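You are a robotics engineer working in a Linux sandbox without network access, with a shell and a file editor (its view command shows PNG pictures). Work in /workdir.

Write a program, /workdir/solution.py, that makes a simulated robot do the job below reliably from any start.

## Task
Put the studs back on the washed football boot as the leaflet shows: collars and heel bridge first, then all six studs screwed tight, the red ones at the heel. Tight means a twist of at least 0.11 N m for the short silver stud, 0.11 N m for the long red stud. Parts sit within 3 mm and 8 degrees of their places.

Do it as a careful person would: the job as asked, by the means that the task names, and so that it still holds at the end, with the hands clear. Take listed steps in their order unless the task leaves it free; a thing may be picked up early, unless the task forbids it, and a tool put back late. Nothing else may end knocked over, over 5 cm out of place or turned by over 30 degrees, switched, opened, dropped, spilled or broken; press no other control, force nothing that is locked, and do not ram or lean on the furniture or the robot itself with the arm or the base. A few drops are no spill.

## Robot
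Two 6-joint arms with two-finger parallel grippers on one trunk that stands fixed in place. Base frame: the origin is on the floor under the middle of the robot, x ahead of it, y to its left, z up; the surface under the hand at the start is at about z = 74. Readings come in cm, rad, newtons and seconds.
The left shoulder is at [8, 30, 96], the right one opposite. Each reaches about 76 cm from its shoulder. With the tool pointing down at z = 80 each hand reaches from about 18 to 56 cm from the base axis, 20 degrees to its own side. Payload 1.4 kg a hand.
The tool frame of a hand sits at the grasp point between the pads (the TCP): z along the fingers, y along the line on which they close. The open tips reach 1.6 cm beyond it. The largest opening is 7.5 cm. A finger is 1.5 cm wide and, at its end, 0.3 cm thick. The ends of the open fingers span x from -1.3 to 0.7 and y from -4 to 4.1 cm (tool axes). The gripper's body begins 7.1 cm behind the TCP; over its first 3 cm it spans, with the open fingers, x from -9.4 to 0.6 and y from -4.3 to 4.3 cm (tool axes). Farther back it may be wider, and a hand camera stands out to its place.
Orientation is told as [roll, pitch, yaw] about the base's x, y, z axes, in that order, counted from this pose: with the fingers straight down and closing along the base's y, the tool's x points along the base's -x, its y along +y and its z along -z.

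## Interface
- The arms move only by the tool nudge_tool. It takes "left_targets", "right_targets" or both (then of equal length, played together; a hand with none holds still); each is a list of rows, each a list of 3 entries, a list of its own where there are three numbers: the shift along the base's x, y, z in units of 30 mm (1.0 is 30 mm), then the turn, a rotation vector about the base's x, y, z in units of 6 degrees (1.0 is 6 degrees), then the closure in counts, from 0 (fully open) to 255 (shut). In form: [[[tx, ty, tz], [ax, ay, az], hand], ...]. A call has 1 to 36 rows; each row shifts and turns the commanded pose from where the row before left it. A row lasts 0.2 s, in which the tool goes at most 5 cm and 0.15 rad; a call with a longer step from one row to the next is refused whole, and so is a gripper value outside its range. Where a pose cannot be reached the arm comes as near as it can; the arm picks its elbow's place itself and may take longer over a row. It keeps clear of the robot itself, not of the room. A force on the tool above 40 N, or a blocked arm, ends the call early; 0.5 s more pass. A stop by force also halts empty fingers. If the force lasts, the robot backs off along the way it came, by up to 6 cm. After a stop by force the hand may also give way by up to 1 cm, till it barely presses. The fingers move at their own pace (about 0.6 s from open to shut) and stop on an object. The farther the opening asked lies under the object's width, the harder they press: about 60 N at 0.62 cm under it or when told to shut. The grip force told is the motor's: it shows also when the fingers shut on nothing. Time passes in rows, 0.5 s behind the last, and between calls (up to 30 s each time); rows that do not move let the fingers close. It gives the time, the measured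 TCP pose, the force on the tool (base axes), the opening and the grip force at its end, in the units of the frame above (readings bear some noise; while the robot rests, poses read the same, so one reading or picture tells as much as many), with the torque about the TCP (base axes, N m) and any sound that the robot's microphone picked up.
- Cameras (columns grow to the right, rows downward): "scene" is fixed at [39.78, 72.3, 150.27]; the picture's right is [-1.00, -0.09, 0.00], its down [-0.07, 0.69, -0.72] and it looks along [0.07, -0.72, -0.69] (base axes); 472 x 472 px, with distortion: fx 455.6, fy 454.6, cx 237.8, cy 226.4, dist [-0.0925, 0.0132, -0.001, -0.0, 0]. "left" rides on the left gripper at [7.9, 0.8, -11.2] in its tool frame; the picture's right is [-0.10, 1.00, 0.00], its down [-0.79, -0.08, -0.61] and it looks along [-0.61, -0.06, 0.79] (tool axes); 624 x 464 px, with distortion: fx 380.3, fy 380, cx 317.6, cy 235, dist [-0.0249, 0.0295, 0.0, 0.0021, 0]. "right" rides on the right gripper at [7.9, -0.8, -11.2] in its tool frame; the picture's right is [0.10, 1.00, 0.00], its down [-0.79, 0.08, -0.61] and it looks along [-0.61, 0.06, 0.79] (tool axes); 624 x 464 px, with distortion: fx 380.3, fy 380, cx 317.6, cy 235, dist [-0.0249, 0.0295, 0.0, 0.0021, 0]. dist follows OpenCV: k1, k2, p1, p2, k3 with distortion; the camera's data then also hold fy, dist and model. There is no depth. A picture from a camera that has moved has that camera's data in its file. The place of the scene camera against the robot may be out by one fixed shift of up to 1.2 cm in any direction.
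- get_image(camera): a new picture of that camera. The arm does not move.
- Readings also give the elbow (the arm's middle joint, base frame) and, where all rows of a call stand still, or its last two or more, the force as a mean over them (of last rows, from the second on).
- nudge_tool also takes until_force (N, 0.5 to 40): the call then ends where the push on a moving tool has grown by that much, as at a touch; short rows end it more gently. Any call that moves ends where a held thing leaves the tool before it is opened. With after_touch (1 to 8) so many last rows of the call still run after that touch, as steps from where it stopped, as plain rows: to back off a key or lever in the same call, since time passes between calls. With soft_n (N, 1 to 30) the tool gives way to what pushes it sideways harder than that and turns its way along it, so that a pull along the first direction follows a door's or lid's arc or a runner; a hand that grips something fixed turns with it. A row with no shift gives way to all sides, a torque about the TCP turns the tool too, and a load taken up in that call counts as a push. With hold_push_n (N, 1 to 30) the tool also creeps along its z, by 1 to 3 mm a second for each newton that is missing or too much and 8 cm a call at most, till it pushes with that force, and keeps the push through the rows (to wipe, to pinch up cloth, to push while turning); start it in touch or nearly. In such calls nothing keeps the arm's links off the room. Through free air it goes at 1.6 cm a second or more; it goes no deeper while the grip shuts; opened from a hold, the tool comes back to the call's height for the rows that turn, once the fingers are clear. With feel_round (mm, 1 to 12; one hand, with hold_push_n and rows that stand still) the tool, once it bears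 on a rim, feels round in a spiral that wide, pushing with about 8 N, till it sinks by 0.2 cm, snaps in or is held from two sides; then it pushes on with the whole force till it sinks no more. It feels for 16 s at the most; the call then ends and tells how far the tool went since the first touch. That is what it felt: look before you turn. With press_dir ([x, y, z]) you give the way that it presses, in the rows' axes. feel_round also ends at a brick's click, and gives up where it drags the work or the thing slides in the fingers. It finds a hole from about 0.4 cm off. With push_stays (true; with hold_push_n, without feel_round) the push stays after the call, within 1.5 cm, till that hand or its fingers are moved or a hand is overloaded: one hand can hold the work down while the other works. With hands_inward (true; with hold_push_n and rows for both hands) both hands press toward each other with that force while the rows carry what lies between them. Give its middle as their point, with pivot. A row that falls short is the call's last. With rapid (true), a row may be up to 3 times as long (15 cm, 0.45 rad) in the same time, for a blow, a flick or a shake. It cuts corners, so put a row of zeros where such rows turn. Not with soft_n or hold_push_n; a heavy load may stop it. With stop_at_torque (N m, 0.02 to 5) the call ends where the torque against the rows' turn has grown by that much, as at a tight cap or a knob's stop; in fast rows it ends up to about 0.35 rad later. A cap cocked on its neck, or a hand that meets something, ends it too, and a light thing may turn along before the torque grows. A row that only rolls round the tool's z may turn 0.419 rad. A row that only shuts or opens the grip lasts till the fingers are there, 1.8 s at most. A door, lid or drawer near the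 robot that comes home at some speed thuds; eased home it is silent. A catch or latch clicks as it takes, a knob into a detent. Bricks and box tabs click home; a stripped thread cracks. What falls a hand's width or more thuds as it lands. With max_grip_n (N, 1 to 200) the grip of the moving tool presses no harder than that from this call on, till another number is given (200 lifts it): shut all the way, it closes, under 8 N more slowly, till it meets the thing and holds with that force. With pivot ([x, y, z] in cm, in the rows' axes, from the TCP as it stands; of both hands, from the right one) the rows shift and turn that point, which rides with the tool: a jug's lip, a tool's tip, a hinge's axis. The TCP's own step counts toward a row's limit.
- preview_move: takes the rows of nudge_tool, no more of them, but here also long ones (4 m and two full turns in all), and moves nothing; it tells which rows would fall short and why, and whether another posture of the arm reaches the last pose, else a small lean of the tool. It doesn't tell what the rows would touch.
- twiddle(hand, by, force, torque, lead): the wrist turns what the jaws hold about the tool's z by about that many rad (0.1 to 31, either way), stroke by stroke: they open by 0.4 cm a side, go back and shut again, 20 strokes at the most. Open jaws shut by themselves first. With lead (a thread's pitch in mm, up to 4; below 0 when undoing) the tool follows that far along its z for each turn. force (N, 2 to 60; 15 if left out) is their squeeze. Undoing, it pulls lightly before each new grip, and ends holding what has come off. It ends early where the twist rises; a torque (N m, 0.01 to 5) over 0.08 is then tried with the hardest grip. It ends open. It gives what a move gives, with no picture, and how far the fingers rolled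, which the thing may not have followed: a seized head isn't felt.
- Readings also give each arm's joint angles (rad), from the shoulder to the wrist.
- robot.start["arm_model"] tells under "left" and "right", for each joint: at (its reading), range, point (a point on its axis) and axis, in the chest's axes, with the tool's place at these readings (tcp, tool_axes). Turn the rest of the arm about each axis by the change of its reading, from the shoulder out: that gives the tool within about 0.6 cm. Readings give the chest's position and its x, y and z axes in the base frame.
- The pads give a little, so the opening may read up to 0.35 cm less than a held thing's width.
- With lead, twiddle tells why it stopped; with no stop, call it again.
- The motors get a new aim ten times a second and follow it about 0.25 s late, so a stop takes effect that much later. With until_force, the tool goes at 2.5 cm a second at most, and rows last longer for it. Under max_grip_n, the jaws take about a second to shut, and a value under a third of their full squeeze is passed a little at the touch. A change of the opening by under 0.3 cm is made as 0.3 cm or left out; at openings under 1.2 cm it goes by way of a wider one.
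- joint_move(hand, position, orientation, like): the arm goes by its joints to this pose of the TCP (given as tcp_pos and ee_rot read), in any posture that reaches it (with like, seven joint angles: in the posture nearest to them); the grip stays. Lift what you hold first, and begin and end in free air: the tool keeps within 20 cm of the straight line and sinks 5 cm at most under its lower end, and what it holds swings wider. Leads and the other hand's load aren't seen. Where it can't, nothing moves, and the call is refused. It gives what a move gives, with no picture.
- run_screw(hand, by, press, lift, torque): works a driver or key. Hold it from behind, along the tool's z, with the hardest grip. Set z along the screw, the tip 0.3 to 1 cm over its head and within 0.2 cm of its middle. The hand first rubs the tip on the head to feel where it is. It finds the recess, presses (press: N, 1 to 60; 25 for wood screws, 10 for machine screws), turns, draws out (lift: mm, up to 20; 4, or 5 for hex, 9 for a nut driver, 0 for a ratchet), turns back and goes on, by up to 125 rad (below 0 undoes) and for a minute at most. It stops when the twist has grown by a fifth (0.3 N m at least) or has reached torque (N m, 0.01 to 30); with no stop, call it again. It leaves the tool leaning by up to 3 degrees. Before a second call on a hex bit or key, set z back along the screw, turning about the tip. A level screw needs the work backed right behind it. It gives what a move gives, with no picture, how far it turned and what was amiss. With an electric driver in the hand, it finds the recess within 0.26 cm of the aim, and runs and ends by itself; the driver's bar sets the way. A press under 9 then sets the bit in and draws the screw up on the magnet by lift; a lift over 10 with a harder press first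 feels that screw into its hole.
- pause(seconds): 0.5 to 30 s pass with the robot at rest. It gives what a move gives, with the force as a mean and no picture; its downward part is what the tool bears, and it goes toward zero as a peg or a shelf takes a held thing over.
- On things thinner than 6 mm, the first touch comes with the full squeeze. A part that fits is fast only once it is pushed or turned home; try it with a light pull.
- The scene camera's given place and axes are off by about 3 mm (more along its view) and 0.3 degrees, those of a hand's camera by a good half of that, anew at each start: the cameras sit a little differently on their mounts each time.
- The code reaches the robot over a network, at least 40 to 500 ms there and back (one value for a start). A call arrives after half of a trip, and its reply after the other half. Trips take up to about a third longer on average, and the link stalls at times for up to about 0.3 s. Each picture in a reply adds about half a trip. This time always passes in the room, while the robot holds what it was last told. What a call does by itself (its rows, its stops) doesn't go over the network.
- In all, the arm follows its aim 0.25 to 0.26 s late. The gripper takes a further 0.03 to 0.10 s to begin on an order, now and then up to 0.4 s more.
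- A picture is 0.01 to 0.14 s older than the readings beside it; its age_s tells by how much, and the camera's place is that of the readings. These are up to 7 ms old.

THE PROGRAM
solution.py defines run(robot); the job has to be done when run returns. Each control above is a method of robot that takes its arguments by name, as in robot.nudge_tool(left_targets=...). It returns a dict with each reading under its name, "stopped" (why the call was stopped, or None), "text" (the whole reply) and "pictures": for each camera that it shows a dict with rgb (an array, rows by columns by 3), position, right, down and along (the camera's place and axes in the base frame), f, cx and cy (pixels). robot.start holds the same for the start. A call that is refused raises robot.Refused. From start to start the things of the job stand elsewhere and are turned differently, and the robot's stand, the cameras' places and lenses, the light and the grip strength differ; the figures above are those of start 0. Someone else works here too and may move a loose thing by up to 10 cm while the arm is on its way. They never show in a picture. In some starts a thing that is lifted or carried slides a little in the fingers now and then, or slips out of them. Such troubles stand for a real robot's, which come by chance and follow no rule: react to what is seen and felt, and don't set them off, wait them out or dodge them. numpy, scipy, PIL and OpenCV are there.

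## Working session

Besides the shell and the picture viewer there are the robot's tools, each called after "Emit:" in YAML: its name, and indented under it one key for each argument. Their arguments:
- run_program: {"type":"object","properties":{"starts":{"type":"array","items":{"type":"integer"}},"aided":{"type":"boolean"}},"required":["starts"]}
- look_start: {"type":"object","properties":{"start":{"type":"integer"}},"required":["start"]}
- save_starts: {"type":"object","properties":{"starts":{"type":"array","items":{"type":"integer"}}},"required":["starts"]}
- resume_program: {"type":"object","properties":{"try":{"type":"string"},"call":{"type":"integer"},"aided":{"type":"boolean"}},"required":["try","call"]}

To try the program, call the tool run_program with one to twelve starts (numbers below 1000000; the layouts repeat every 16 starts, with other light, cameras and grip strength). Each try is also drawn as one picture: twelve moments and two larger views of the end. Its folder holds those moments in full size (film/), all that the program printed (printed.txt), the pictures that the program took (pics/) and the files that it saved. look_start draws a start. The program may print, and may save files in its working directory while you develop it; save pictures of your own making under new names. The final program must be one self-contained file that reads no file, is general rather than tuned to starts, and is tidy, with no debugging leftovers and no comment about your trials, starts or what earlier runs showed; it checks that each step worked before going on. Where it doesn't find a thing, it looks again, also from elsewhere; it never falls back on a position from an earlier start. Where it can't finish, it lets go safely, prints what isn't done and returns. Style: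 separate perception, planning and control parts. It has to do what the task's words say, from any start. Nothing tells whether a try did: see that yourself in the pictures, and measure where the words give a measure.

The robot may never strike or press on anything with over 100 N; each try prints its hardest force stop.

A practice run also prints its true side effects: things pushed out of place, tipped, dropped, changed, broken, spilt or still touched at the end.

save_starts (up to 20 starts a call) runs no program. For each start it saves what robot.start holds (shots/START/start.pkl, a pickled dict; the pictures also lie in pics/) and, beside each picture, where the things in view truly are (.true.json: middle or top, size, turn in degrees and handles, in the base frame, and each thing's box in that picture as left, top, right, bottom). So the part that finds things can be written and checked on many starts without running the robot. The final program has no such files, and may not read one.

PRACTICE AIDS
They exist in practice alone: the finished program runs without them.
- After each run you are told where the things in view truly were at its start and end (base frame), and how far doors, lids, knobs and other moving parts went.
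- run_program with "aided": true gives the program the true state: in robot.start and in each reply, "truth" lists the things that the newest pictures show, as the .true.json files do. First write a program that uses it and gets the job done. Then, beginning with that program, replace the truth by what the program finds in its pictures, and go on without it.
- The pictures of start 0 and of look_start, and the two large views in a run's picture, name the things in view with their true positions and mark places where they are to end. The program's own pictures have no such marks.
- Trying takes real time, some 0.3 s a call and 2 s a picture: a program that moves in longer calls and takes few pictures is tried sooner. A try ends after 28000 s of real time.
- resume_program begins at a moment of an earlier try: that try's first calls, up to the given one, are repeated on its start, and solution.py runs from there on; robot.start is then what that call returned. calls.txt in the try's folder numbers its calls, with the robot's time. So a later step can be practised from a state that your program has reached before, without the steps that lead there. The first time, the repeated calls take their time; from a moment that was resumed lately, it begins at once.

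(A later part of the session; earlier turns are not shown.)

Emit:
run_program:
  starts: [240,242,243,244,247,249,253,257,261,262,270,278]
  aided: true

```text
start 240: the program ran to its end; ended at 2272 s after 1132 calls; force stops 0; side effects: none; picture: runs/045_start240/film.png
truly, at the start (base frame, cm): yellow stud collar middle [52.4, 26.4, 74.5], turned 75.0 degrees; yellow stud collar middle [57.7, 38.1, 74.5], turned 165.0 degrees; yellow stud collar middle [44.5, 16.1, 74.5], turned 145.0 degrees; white heel bridge middle [73.0, 19.2, 74.5], turned 116.0 degrees; short silver stud middle [42.3, -24.1, 76.0], turned -95.0 degrees; short silver stud middle [41.8, -28.7, 76.0], turned -78.0 degrees; short silver stud middle [46.7, -24.5, 76.0], turned -61.0 degrees; short silver stud middle [46.3, -29.1, 76.0], turned -44.0 degrees; long red stud middle [51.2, -25.0, 76.3], turned -27.0 degrees; long red stud middle [50.8, -29.5, 76.3], turned -10.0 degrees; stud block middle [46.5, -26.8, 75.0], turned -95.0 degrees
truly, at the end (base frame, cm): yellow stud collar middle [53.0, -12.0, 89.8], turned 5.0 degrees; yellow stud collar middle [57.8, -6.0, 89.8], turned 117.0 degrees; yellow stud collar middle [57.4, -12.0, 89.8], turned 102.0 degrees; yellow stud collar middle [51.6, -6.0, 89.8], turned -129.0 degrees; white heel bridge middle [55.0, 6.8, 89.8], turned 90.0 degrees; short silver stud middle [51.6, -6.0, 90.3], turned -149.0 degrees; short silver stud middle [53.0, -12.0, 90.3], turned -103.0 degrees; short silver stud middle [57.4, -12.0, 90.3], turned -97.0 degrees; short silver stud middle [57.9, -6.0, 90.3], turned -62.0 degrees; long red stud middle [53.0, 6.8, 90.6], turned -25.0 degrees; long red stud middle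 [57.0, 6.8, 90.6], turned 14.0 degrees; stud block middle [46.1, -26.9, 75.0], turned -95.0 degrees
END calls 1132 time 2271.4 cpu 49

start 242: the program ran to its end; ended at 2412 s after 1108 calls; force stops 0; side effects: none; picture: runs/045_start242/film.png
truly, at the start (base frame, cm): yellow stud collar middle [38.8, 19.6, 74.5], turned -72.0 degrees; yellow stud collar middle [53.8, 29.1, 74.5], turned 114.0 degrees; yellow stud collar middle [43.4, 12.7, 74.5], turned 93.0 degrees; yellow stud collar middle [43.8, 31.0, 74.5], turned 57.0 degrees; white heel bridge middle [75.6, 27.8, 74.5], turned 127.0 degrees; short silver stud middle [39.5, -23.7, 76.0], turned -68.0 degrees; short silver stud middle [41.3, -27.9, 76.0], turned -51.0 degrees; short silver stud middle [43.7, -22.0, 76.0], turned -34.0 degrees; short silver stud middle [45.4, -26.2, 76.0], turned -17.0 degrees; long red stud middle [47.9, -20.3, 76.3], turned 0.0 degrees; long red stud middle [49.6, -24.6, 76.3], turned 17.0 degrees; stud block middle [44.6, -24.1, 75.0], turned -68.0 degrees; leaflet middle [72.0, -2.7, 87.3], turned -86.0 degrees
truly, at the end (base frame, cm): yellow stud collar middle [52.4, -7.0, 89.8], turned -128.0 degrees; yellow stud collar middle [48.0, -7.1, 89.8], turned 38.0 degrees; yellow stud collar middle [46.6, -1.0, 89.8], turned 38.0 degrees; yellow stud collar middle [52.8, -1.0, 89.8], turned 12.0 degrees; white heel bridge middle [50.0, 11.7, 89.8], turned 90.0 degrees; short silver stud middle [52.4, -7.0, 90.3], turned -125.0 degrees; short silver stud middle [48.0, -7.0, 90.3], turned -56.0 degrees; short silver stud middle [52.8, -1.0, 90.3], turned -52.0 degrees; short silver stud middle [46.7, -1.0, 90.3], turned 14.0 degrees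; long red stud middle [48.0, 11.8, 90.6], turned 23.0 degrees; long red stud middle [52.0, 11.8, 90.6], turned 11.0 degrees; stud block middle [44.1, -24.2, 75.0], turned -69.0 degrees
END calls 1108 time 2411.4 cpu 48

start 243: the program ran to its end; ended at 1972 s after 1091 calls; force stops 0; side effects: none; picture: runs/045_start243/film.png
truly, at the start (base frame, cm): yellow stud collar middle [34.0, -16.4, 74.5], turned -95.0 degrees; yellow stud collar middle [45.8, -10.2, 74.5], turned 93.0 degrees; yellow stud collar middle [62.0, -13.3, 74.5], turned 42.0 degrees; yellow stud collar middle [58.6, 2.3, 74.5], turned -158.0 degrees; white heel bridge middle [51.0, -4.9, 74.5], turned -99.0 degrees; short silver stud middle [48.8, -43.9, 76.0], turned -106.0 degrees; short silver stud middle [47.5, -48.4, 76.0], turned -89.0 degrees; short silver stud middle [53.1, -45.2, 76.0], turned -72.0 degrees; short silver stud middle [51.8, -49.6, 76.0], turned -55.0 degrees; long red stud middle [57.4, -46.5, 76.3], turned -38.0 degrees; long red stud middle [56.1, -50.9, 76.3], turned -21.0 degrees; stud block middle [52.5, -47.4, 75.0], turned -106.0 degrees
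truly, at the end (base frame, cm): yellow stud collar middle [46.6, -31.0, 89.8], turned -129.0 degrees; yellow stud collar middle [52.5, -37.0, 89.8], turned 83.0 degrees; yellow stud collar middle [48.0, -37.0, 89.8], turned 39.0 degrees; yellow stud collar middle [52.8, -31.0, 89.8], turned 160.0 degrees; white heel bridge middle [50.0, -18.2, 89.8], turned -91.0 degrees; short silver stud middle [48.0, -37.0, 90.3], turned 140.0 degrees; short silver stud middle [52.4, -37.0, 90.3], turned -114.0 degrees; short silver stud middle [46.7, -31.0, 90.3], turned 160.0 degrees; short silver stud middle [52.9, -31.0, 90.3], turned -90.0 degrees; long red stud middle [48.0, -18.2, 90.6], turned -69.0 degrees; long red stud middle [52.0, -18.2, 90.6], turned -41.0 degrees; stud block middle [51.7, -47.0, 75.0], turned -109.0 degrees
END calls 1091 time 1971.4 cpu 42

start 244: the program ran to its end; ended at 2094 s after 1122 calls; force stops 0; side effects: none; picture: runs/045_start244/film.png
truly, at the start (base frame, cm): yellow stud collar middle [47.4, 27.5, 74.5], turned -7.0 degrees; yellow stud collar middle [47.4, 41.1, 74.5], turned 165.0 degrees; yellow stud collar middle [51.7, 31.7, 74.5], turned -17.0 degrees; white heel bridge middle [65.3, 30.9, 74.5], turned 5.0 degrees; short silver stud middle [35.9, -18.5, 76.0], turned -71.0 degrees; short silver stud middle [37.4, -22.9, 76.0], turned -54.0 degrees; short silver stud middle [40.2, -17.1, 76.0], turned -37.0 degrees; short silver stud middle [41.7, -21.4, 76.0], turned -20.0 degrees; long red stud middle [44.4, -15.6, 76.3], turned -3.0 degrees; long red stud middle [45.9, -19.9, 76.3], turned 14.0 degrees; stud block middle [40.9, -19.2, 75.0], turned -71.0 degrees; leaflet middle [77.8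, -7.2, 87.3], turned -86.0 degrees
truly, at the end (base frame, cm): yellow stud collar middle [52.4, -7.0, 89.8], turned -50.0 degrees; yellow stud collar middle [52.9, -1.0, 89.8], turned 95.0 degrees; yellow stud collar middle [46.6, -1.0, 89.8], turned 24.0 degrees; yellow stud collar middle [48.0, -7.0, 89.8], turned -68.0 degrees; white heel bridge middle [50.0, 11.8, 89.8], turned 89.0 degrees; short silver stud middle [52.4, -7.0, 90.3], turned -85.0 degrees; short silver stud middle [48.0, -7.0, 90.3], turned -59.0 degrees; short silver stud middle [52.8, -1.0, 90.3], turned -54.0 degrees; short silver stud middle [46.7, -1.0, 90.3], turned -17.0 degrees; long red stud middle [52.0, 11.8, 90.6], turned -22.0 degrees; long red stud middle [48.0, 11.8, 90.6], turned 23.0 degrees; stud block middle [40.5, -19.4, 75.0], turned -72.0 degrees
END calls 1122 time 2093.9 cpu 51

start 247: the program ran to its end; ended at 2243 s after 1101 calls; force stops 0; side effects: none; picture: runs/045_start247/film.png
truly, at the start (base frame, cm): yellow stud collar middle [35.1, 13.7, 74.5], turned 6.0 degrees; yellow stud collar middle [43.5, 17.8, 74.5], turned -135.0 degrees; yellow stud collar middle [51.5, 9.0, 74.5], turned -157.0 degrees; yellow stud collar middle [37.5, 19.4, 74.5], turned -68.0 degrees; white heel bridge middle [62.3, 16.4, 74.5], turned -170.0 degrees; short silver stud middle [43.4, -38.6, 76.0], turned -59.0 degrees; short silver stud middle [45.7, -42.6, 76.0], turned -42.0 degrees; short silver stud middle [47.2, -36.4, 76.0], turned -25.0 degrees; long red stud middle [51.1, -34.1, 76.3], turned 9.0 degrees; long red stud middle [53.5, -38.0, 76.3], turned 26.0 degrees; stud block middle [48.4, -38.3, 75.0], turned -59.0 degrees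; leaflet middle [74.2, -10.6, 87.3], turned -100.0 degrees
truly, at the end (base frame, cm): yellow stud collar middle [52.8, -11.1, 89.8], turned -59.0 degrees; yellow stud collar middle [52.4, -17.0, 89.8], turned 167.0 degrees; yellow stud collar middle [46.6, -11.0, 89.8], turned -152.0 degrees; yellow stud collar middle [48.0, -17.0, 89.8], turned -158.0 degrees; white heel bridge middle [50.0, 1.8, 89.8], turned -91.0 degrees; short silver stud middle [52.4, -17.0, 90.3], turned -46.0 degrees; short silver stud middle [52.9, -11.0, 90.3], turned -34.0 degrees; short silver stud middle [46.7, -11.0, 90.3], turned 2.0 degrees; long red stud middle [48.0, 1.8, 90.6], turned -38.0 degrees; long red stud middle [52.0, 1.8, 90.6], turned -7.0 degrees; stud block middle [47.8, -38.4, 75.0], turned -61.0 degrees
END calls 1101 time 2243.1 cpu 42

start 249: the program ran to its end; ended at 2028 s after 1168 calls; force stops 0; side effects: none; picture: runs/045_start249/film.png
truly, at the start (base frame, cm): yellow stud collar middle [55.9, 29.4, 74.5], turned 89.0 degrees; yellow stud collar middle [50.0, 43.9, 74.5], turned 97.0 degrees; yellow stud collar middle [62.4, 25.1, 74.5], turned 43.0 degrees; yellow stud collar middle [52.0, 31.0, 74.5], turned -163.0 degrees; white heel bridge middle [67.0, 39.3, 74.5], turned 174.0 degrees; short silver stud middle [40.2, -14.7, 76.0], turned -79.0 degrees; short silver stud middle [41.1, -19.2, 76.0], turned -62.0 degrees; short silver stud middle [44.6, -13.8, 76.0], turned -45.0 degrees; short silver stud middle [45.5, -18.4, 76.0], turned -28.0 degrees; long red stud middle [49.0, -13.0, 76.3], turned -11.0 degrees; long red stud middle [49.9, -17.5, 76.3], turned 6.0 degrees; stud block middle [45.0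, -16.1, 75.0], turned -79.0 degrees
truly, at the end (base frame, cm): yellow stud collar middle [57.4, -2.1, 89.8], turned 54.0 degrees; yellow stud collar middle [53.0, -2.0, 89.8], turned 21.0 degrees; yellow stud collar middle [51.6, 4.0, 89.8], turned -9.0 degrees; yellow stud collar middle [57.8, 4.0, 89.8], turned 152.0 degrees; white heel bridge middle [55.0, 16.8, 89.8], turned 89.0 degrees; short silver stud middle [51.7, 4.0, 90.3], turned -89.0 degrees; short silver stud middle [53.0, -2.0, 90.3], turned -128.0 degrees; short silver stud middle [57.8, 4.0, 90.3], turned -102.0 degrees; short silver stud middle [57.4, -2.0, 90.3], turned -60.0 degrees; long red stud middle [57.0, 16.8, 90.6], turned -88.0 degrees; long red stud middle [53.0, 16.8, 90.6], turned 6.0 degrees; black drip cup middle [-1.7, -73.3, 75.0], turned 175.0 degrees
END calls 1168 time 2028.5 cpu 51

start 253: the program ran to its end; ended at 1911 s after 1077 calls; force stops 0; side effects: none; picture: runs/045_start253/film.png
truly, at the start (base frame, cm): yellow stud collar middle [45.4, 22.4, 74.5], turned -78.0 degrees; yellow stud collar middle [51.4, 23.0, 74.5], turned -81.0 degrees; yellow stud collar middle [59.1, 17.1, 74.5], turned 92.0 degrees; yellow stud collar middle [43.6, 28.3, 74.5], turned -114.0 degrees; white heel bridge middle [59.0, 33.9, 74.5], turned 153.0 degrees; short silver stud middle [41.2, -24.9, 76.0], turned -66.0 degrees; short silver stud middle [43.1, -29.1, 76.0], turned -49.0 degrees; short silver stud middle [45.3, -23.1, 76.0], turned -32.0 degrees; short silver stud middle [47.2, -27.3, 76.0], turned -15.0 degrees; long red stud middle [49.4, -21.2, 76.3], turned 2.0 degrees; long red stud middle [51.3, -25.4, 76.3], turned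 19.0 degrees; stud block middle [46.2, -25.2, 75.0], turned -66.0 degrees; leaflet middle [79.8, -12.8, 87.3], turned -107.0 degrees
truly, at the end (base frame, cm): yellow stud collar middle [57.4, -12.0, 89.8], turned -121.0 degrees; yellow stud collar middle [57.9, -6.0, 89.8], turned -107.0 degrees; yellow stud collar middle [53.0, -12.0, 89.8], turned 55.0 degrees; yellow stud collar middle [51.7, -6.0, 89.8], turned -163.0 degrees; white heel bridge middle [55.0, 6.8, 89.8], turned 90.0 degrees; short silver stud middle [57.9, -6.0, 90.3], turned -59.0 degrees; short silver stud middle [53.0, -12.0, 90.3], turned -72.0 degrees; short silver stud middle [51.6, -6.0, 90.3], turned -61.0 degrees; short silver stud middle [57.4, -12.0, 90.3], turned -11.0 degrees; long red stud middle [57.0, 6.8, 90.6], turned 13.0 degrees; long red stud middle [53.0, 6.8, 90.6], turned 10.0 degrees; stud block middle [45.7, -25.2, 75.0], turned -65.0 degrees
END calls 1077 time 1910.8 cpu 39

start 257: the program ran to its end; ended at 1887 s after 1121 calls; force stops 0; side effects: none; picture: runs/045_start257/film.png
truly, at the start (base frame, cm): yellow stud collar middle [34.6, 35.1, 74.5], turned 16.0 degrees; yellow stud collar middle [38.7, 49.1, 74.5], turned -49.0 degrees; yellow stud collar middle [53.6, 34.7, 74.5], turned -128.0 degrees; yellow stud collar middle [54.5, 27.7, 74.5], turned -51.0 degrees; white heel bridge middle [77.0, 37.6, 74.5], turned -70.0 degrees; short silver stud middle [50.0, -5.5, 74.7], turned 152.0 degrees; short silver stud middle [40.9, -18.1, 76.0], turned -62.0 degrees; short silver stud middle [44.4, -12.7, 76.0], turned -45.0 degrees; short silver stud middle [45.3, -17.2, 76.0], turned -28.0 degrees; long red stud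 middle [48.8, -11.9, 76.3], turned -11.0 degrees; long red stud middle [49.7, -16.4, 76.3], turned 6.0 degrees; stud block middle [44.8, -15.0, 75.0], turned -79.0 degrees
truly, at the end (base frame, cm): yellow stud collar middle [48.1, 3.0, 89.8], turned -60.0 degrees; yellow stud collar middle [52.8, 9.0, 89.8], turned -132.0 degrees; yellow stud collar middle [52.4, 2.9, 89.8], turned 137.0 degrees; yellow stud collar middle [46.6, 9.0, 89.8], turned -6.0 degrees; white heel bridge middle [50.0, 21.7, 89.8], turned -90.0 degrees; short silver stud middle [46.6, 9.0, 90.3], turned 35.0 degrees; short silver stud middle [52.8, 9.0, 90.3], turned -52.0 degrees; short silver stud middle [52.4, 3.0, 90.3], turned -60.0 degrees; short silver stud middle [48.0, 3.0, 90.3], turned -47.0 degrees; long red stud middle [52.0, 21.8, 90.6], turned -3.0 degrees; long red stud middle [48.0, 21.8, 90.6], turned 16.0 degrees
END calls 1121 time 1886.5 cpu 67

start 261: the program ran to its end; ended at 2419 s after 1136 calls; force stops 0; side effects: none; picture: runs/045_start261/film.png
truly, at the start (base frame, cm): yellow stud collar middle [28.2, 4.3, 74.5], turned 68.0 degrees; yellow stud collar middle [33.8, 23.0, 74.5], turned -116.0 degrees; yellow stud collar middle [44.3, 23.0, 74.5], turned -73.0 degrees; white heel bridge middle [61.6, 15.1, 74.5], turned 30.0 degrees; short silver stud middle [38.9, -21.3, 76.0], turned -92.0 degrees; short silver stud middle [51.6, -31.6, 74.7], turned 78.0 degrees; short silver stud middle [43.4, -21.5, 76.0], turned -58.0 degrees; short silver stud middle [43.2, -26.1, 76.0], turned -41.0 degrees; long red stud middle [47.9, -21.7, 76.3], turned -24.0 degrees; long red stud middle [47.7, -26.3, 76.3], turned -7.0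 degrees; stud block middle [43.3, -23.8, 75.0], turned -92.0 degrees
truly, at the end (base frame, cm): yellow stud collar middle [48.0, -12.0, 89.8], turned 11.0 degrees; yellow stud collar middle [52.4, -12.0, 89.8], turned -170.0 degrees; yellow stud collar middle [46.6, -6.0, 89.8], turned 72.0 degrees; yellow stud collar middle [52.9, -6.0, 89.8], turned -117.0 degrees; white heel bridge middle [50.0, 6.7, 89.8], turned 90.0 degrees; short silver stud middle [52.8, -6.0, 90.3], turned -118.0 degrees; short silver stud middle [46.7, -6.0, 90.3], turned 85.0 degrees; short silver stud middle [48.0, -12.0, 90.3], turned -67.0 degrees; short silver stud middle [52.4, -12.0, 90.3], turned -68.0 degrees; long red stud middle [48.0, 6.8, 90.6], turned -61.0 degrees; long red stud middle [52.0, 6.8, 90.6], turned 10.0 degrees; stud block middle [42.7, -23.7, 75.0], turned -93.0 degrees
END calls 1136 time 2419.2 cpu 46

start 262: the program ran to its end; ended at 2028 s after 1098 calls; force stops 0; side effects: none; picture: runs/045_start262/film.png
truly, at the start (base frame, cm): yellow stud collar middle [19.6, 41.0, 74.5], turned 69.0 degrees; yellow stud collar middle [42.5, 50.3, 74.5], turned -122.0 degrees; yellow stud collar middle [33.2, 63.3, 74.5], turned -70.0 degrees; white heel bridge middle [29.9, 46.2, 74.5], turned -156.0 degrees; short silver stud middle [55.7, 16.3, 76.0], turned -69.0 degrees; short silver stud middle [57.3, 12.0, 76.0], turned -52.0 degrees; short silver stud middle [59.9, 17.9, 76.0], turned -35.0 degrees; short silver stud middle [61.5, 13.6, 76.0], turned -18.0 degrees; long red stud middle [64.1, 19.5, 76.3], turned -1.0 degrees; long red stud middle [65.7, 15.2, 76.3], turned 16.0 degrees; stud block middle [60.7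, 15.7, 75.0], turned -69.0 degrees; leaflet middle [56.7, 59.0, 87.3], turned -42.0 degrees; black drip cup middle [61.2, -63.6, 75.0], turned -140.0 degrees
truly, at the end (base frame, cm): yellow stud collar middle [52.6, 28.6, 89.8], turned -3.0 degrees; yellow stud collar middle [49.5, 25.5, 89.8], turned -41.0 degrees; yellow stud collar middle [44.3, 28.8, 89.8], turned -150.0 degrees; yellow stud collar middle [48.7, 33.1, 89.8], turned -158.0 degrees; white heel bridge middle [37.6, 40.1, 89.8], turned -45.0 degrees; short silver stud middle [52.6, 28.6, 90.3], turned -97.0 degrees; short silver stud middle [48.7, 33.1, 90.3], turned -58.0 degrees; short silver stud middle [44.3, 28.7, 90.3], turned -58.0 degrees; short silver stud middle [49.5, 25.5, 90.3], turned -33.0 degrees; long red stud middle [39.0, 41.6, 90.6], turned -15.0 degrees; long red stud middle [36.2, 38.7, 90.6], turned 11.0 degrees; leaflet middle [56.7, 59.0, 87.3], turned -42.0 degrees
END calls 1098 time 2027.7 cpu 46

start 270: the program ran to its end; ended at 1854 s after 1098 calls; force stops 0; side effects: none; picture: runs/045_start270/film.png
truly, at the start (base frame, cm): yellow stud collar middle [41.6, 39.6, 74.5], turned 118.0 degrees; yellow stud collar middle [61.6, 27.4, 74.5], turned -64.0 degrees; yellow stud collar middle [43.0, 49.6, 74.5], turned -170.0 degrees; white heel bridge middle [67.7, 37.2, 74.5], turned -142.0 degrees; short silver stud middle [42.8, -2.7, 76.0], turned -128.0 degrees; short silver stud middle [48.3, -20.0, 74.7], turned -84.0 degrees; short silver stud middle [46.3, -5.4, 76.0], turned -94.0 degrees; short silver stud middle [43.5, -9.1, 76.0], turned -77.0 degrees; long red stud middle [49.8, -8.2, 76.3], turned -60.0 degrees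; long red stud middle [47.0, -11.8, 76.3], turned -43.0 degrees; stud block middle [44.9, -7.2, 75.0], turned -128.0 degrees; leaflet middle [80.5, 10.3, 87.3], turned -93.0 degrees
truly, at the end (base frame, cm): yellow stud collar middle [52.4, 3.0, 89.8], turned 46.0 degrees; yellow stud collar middle [52.8, 9.0, 89.8], turned -147.0 degrees; yellow stud collar middle [46.6, 9.0, 89.8], turned -110.0 degrees; yellow stud collar middle [48.0, 3.1, 89.8], turned 99.0 degrees; white heel bridge middle [49.9, 21.8, 89.8], turned -90.0 degrees; short silver stud middle [48.0, 3.0, 90.3], turned 123.0 degrees; short silver stud middle [46.6, 9.0, 90.3], turned 29.0 degrees; short silver stud middle [52.9, 9.0, 90.3], turned -112.0 degrees; short silver stud middle [52.4, 3.0, 90.3], turned -85.0 degrees; long red stud middle [48.0, 21.8, 90.6], turned -115.0 degrees; long red stud middle [52.0, 21.8, 90.6], turned -44.0 degrees; black drip cup middle [-6.7, -68.3, 75.0], turned 175.0 degrees
END calls 1098 time 1853.8 cpu 48

start 278: the program ran to its end; ended at 1810 s after 1084 calls; force stops 0; side effects: none; picture: runs/045_start278/film.png
truly, at the start (base frame, cm): yellow stud collar middle [19.6, 41.0, 74.5], turned 69.0 degrees; yellow stud collar middle [42.5, 50.3, 74.5], turned -122.0 degrees; white heel bridge middle [29.9, 46.2, 74.5], turned -156.0 degrees; short silver stud middle [55.7, 16.3, 76.0], turned -69.0 degrees; short silver stud middle [57.3, 12.0, 76.0], turned -52.0 degrees; short silver stud middle [59.9, 17.9, 76.0], turned -35.0 degrees; short silver stud middle [61.5, 13.6, 76.0], turned -18.0 degrees; long red stud middle [64.1, 19.5, 76.3], turned -1.0 degrees; long red stud middle [65.7, 15.2, 76.3],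 turned 16.0 degrees; stud block middle [60.7, 15.7, 75.0], turned -69.0 degrees; leaflet middle [56.7, 59.0, 87.3], turned -42.0 degrees; black drip cup middle [61.2, -63.6, 75.0], turned -140.0 degrees
truly, at the end (base frame, cm): yellow stud collar middle [52.6, 28.6, 89.8], turned -10.0 degrees; yellow stud collar middle [48.7, 33.1, 89.8], turned -32.0 degrees; yellow stud collar middle [44.3, 28.7, 89.8], turned -139.0 degrees; yellow stud collar middle [49.6, 25.5, 89.8], turned -132.0 degrees; white heel bridge middle [37.6, 40.2, 89.8], turned -46.0 degrees; short silver stud middle [49.5, 25.5, 90.3], turned -90.0 degrees; short silver stud middle [52.6, 28.6, 90.3], turned -65.0 degrees; short silver stud middle [44.3, 28.7, 90.3], turned -28.0 degrees; short silver stud middle [48.7, 33.1, 90.3], turned -23.0 degrees; long red stud middle [39.0, 41.6, 90.6], turned -29.0 degrees; long red stud middle [36.2, 38.7, 90.6], turned 21.0 degrees; leaflet middle [56.7, 59.0, 87.3], turned -42.0 degrees
END calls 1084 time 1809.8 cpu 44
```

```bash
cd /workdir; ls; ls dev | head -100; cat dev/scan.sh; wc -l src/*.py; diff -r src /tmp/src_045 && echo same
```

```text
dev
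pics
runs
shots
solution.py
src
start0
_r.py
ba1.py
ba2.py
base0.py
build.sh
ck.py
common.py
drop.py
ed.py
full.py
geo.py
harness.py
kin.py
lib1.py
lying.py
mfit.py
mm.py
mont.py
pb.py
playback.py
playback2.py
probe.py
rawm.py
replay.py
res.py
resume.sh
scan.sh
sock0.py
steps.py
t1.py
t10.py
t11.py
t12.py
t13.py
t14.py
t15.py
t16.py
t17.py
t18.py
t19.py
t2.py
t20.py
t21.py
t22.py
t23.py
t24.py
t25.py
t26.py
t27.py
t28.py
t29.py
t3.py
t30.py
t31.py
t32.py
t33.py
t34.py
t35.py
t36.py
t37.py
t38.py
t39.py
t4.py
t40.py
t41.py
t42.py
t43.py
t44.py
t45.py
t46.py
t47.py
t48.py
t49.py
t5.py
t50.py
t51.py
t52.py
t53.py
t54.py
t55.py
t56.py
t57.py
t58.py
t59.py
t6.py
t60.py
t61.py
t62.py
t63.py
t64.py
t65.py
t66.py
t7.py
t8.py
t9.py
tips.py
tips2.py
x1.py
x2.py
x3.py
#!/bin/bash
for d in /workdir/runs/$1*; do t=$d/trace.txt
echo "$(basename $d) lowers $(grep -c lowered $t) nocatch $(grep -c 'catches False' $t) ejected $(grep 'MISHAP.*hand is empty' $t | grep -c '|') shift $(grep 'STOP.*left the tool' $t | grep -vc 'w 0\.[01]') reach $(grep -c 'STOP out of reach' $t) force $(grep STOP $t | grep -vc 'left the tool\|out of reach') badgrip $(grep ' shut' $t | awk '$NF<1.0' | wc -l) refitF $(grep -c 'refit False' $t) $(grep MISHAP $t | grep -v 'empty.*|' | sed 's/MISHAP //' | cut -c1-45 | tr '\n' ';')"
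done
  195 src/a_geometry.py
  123 src/b_models.py
  152 src/c_vision.py
  282 src/d_belief.py
  214 src/e_finding.py
  166 src/f_room.py
  223 src/g_planning.py
  185 src/h_arm.py
  369 src/i_skills.py
  103 src/j_job.py
 2012 total
same
```

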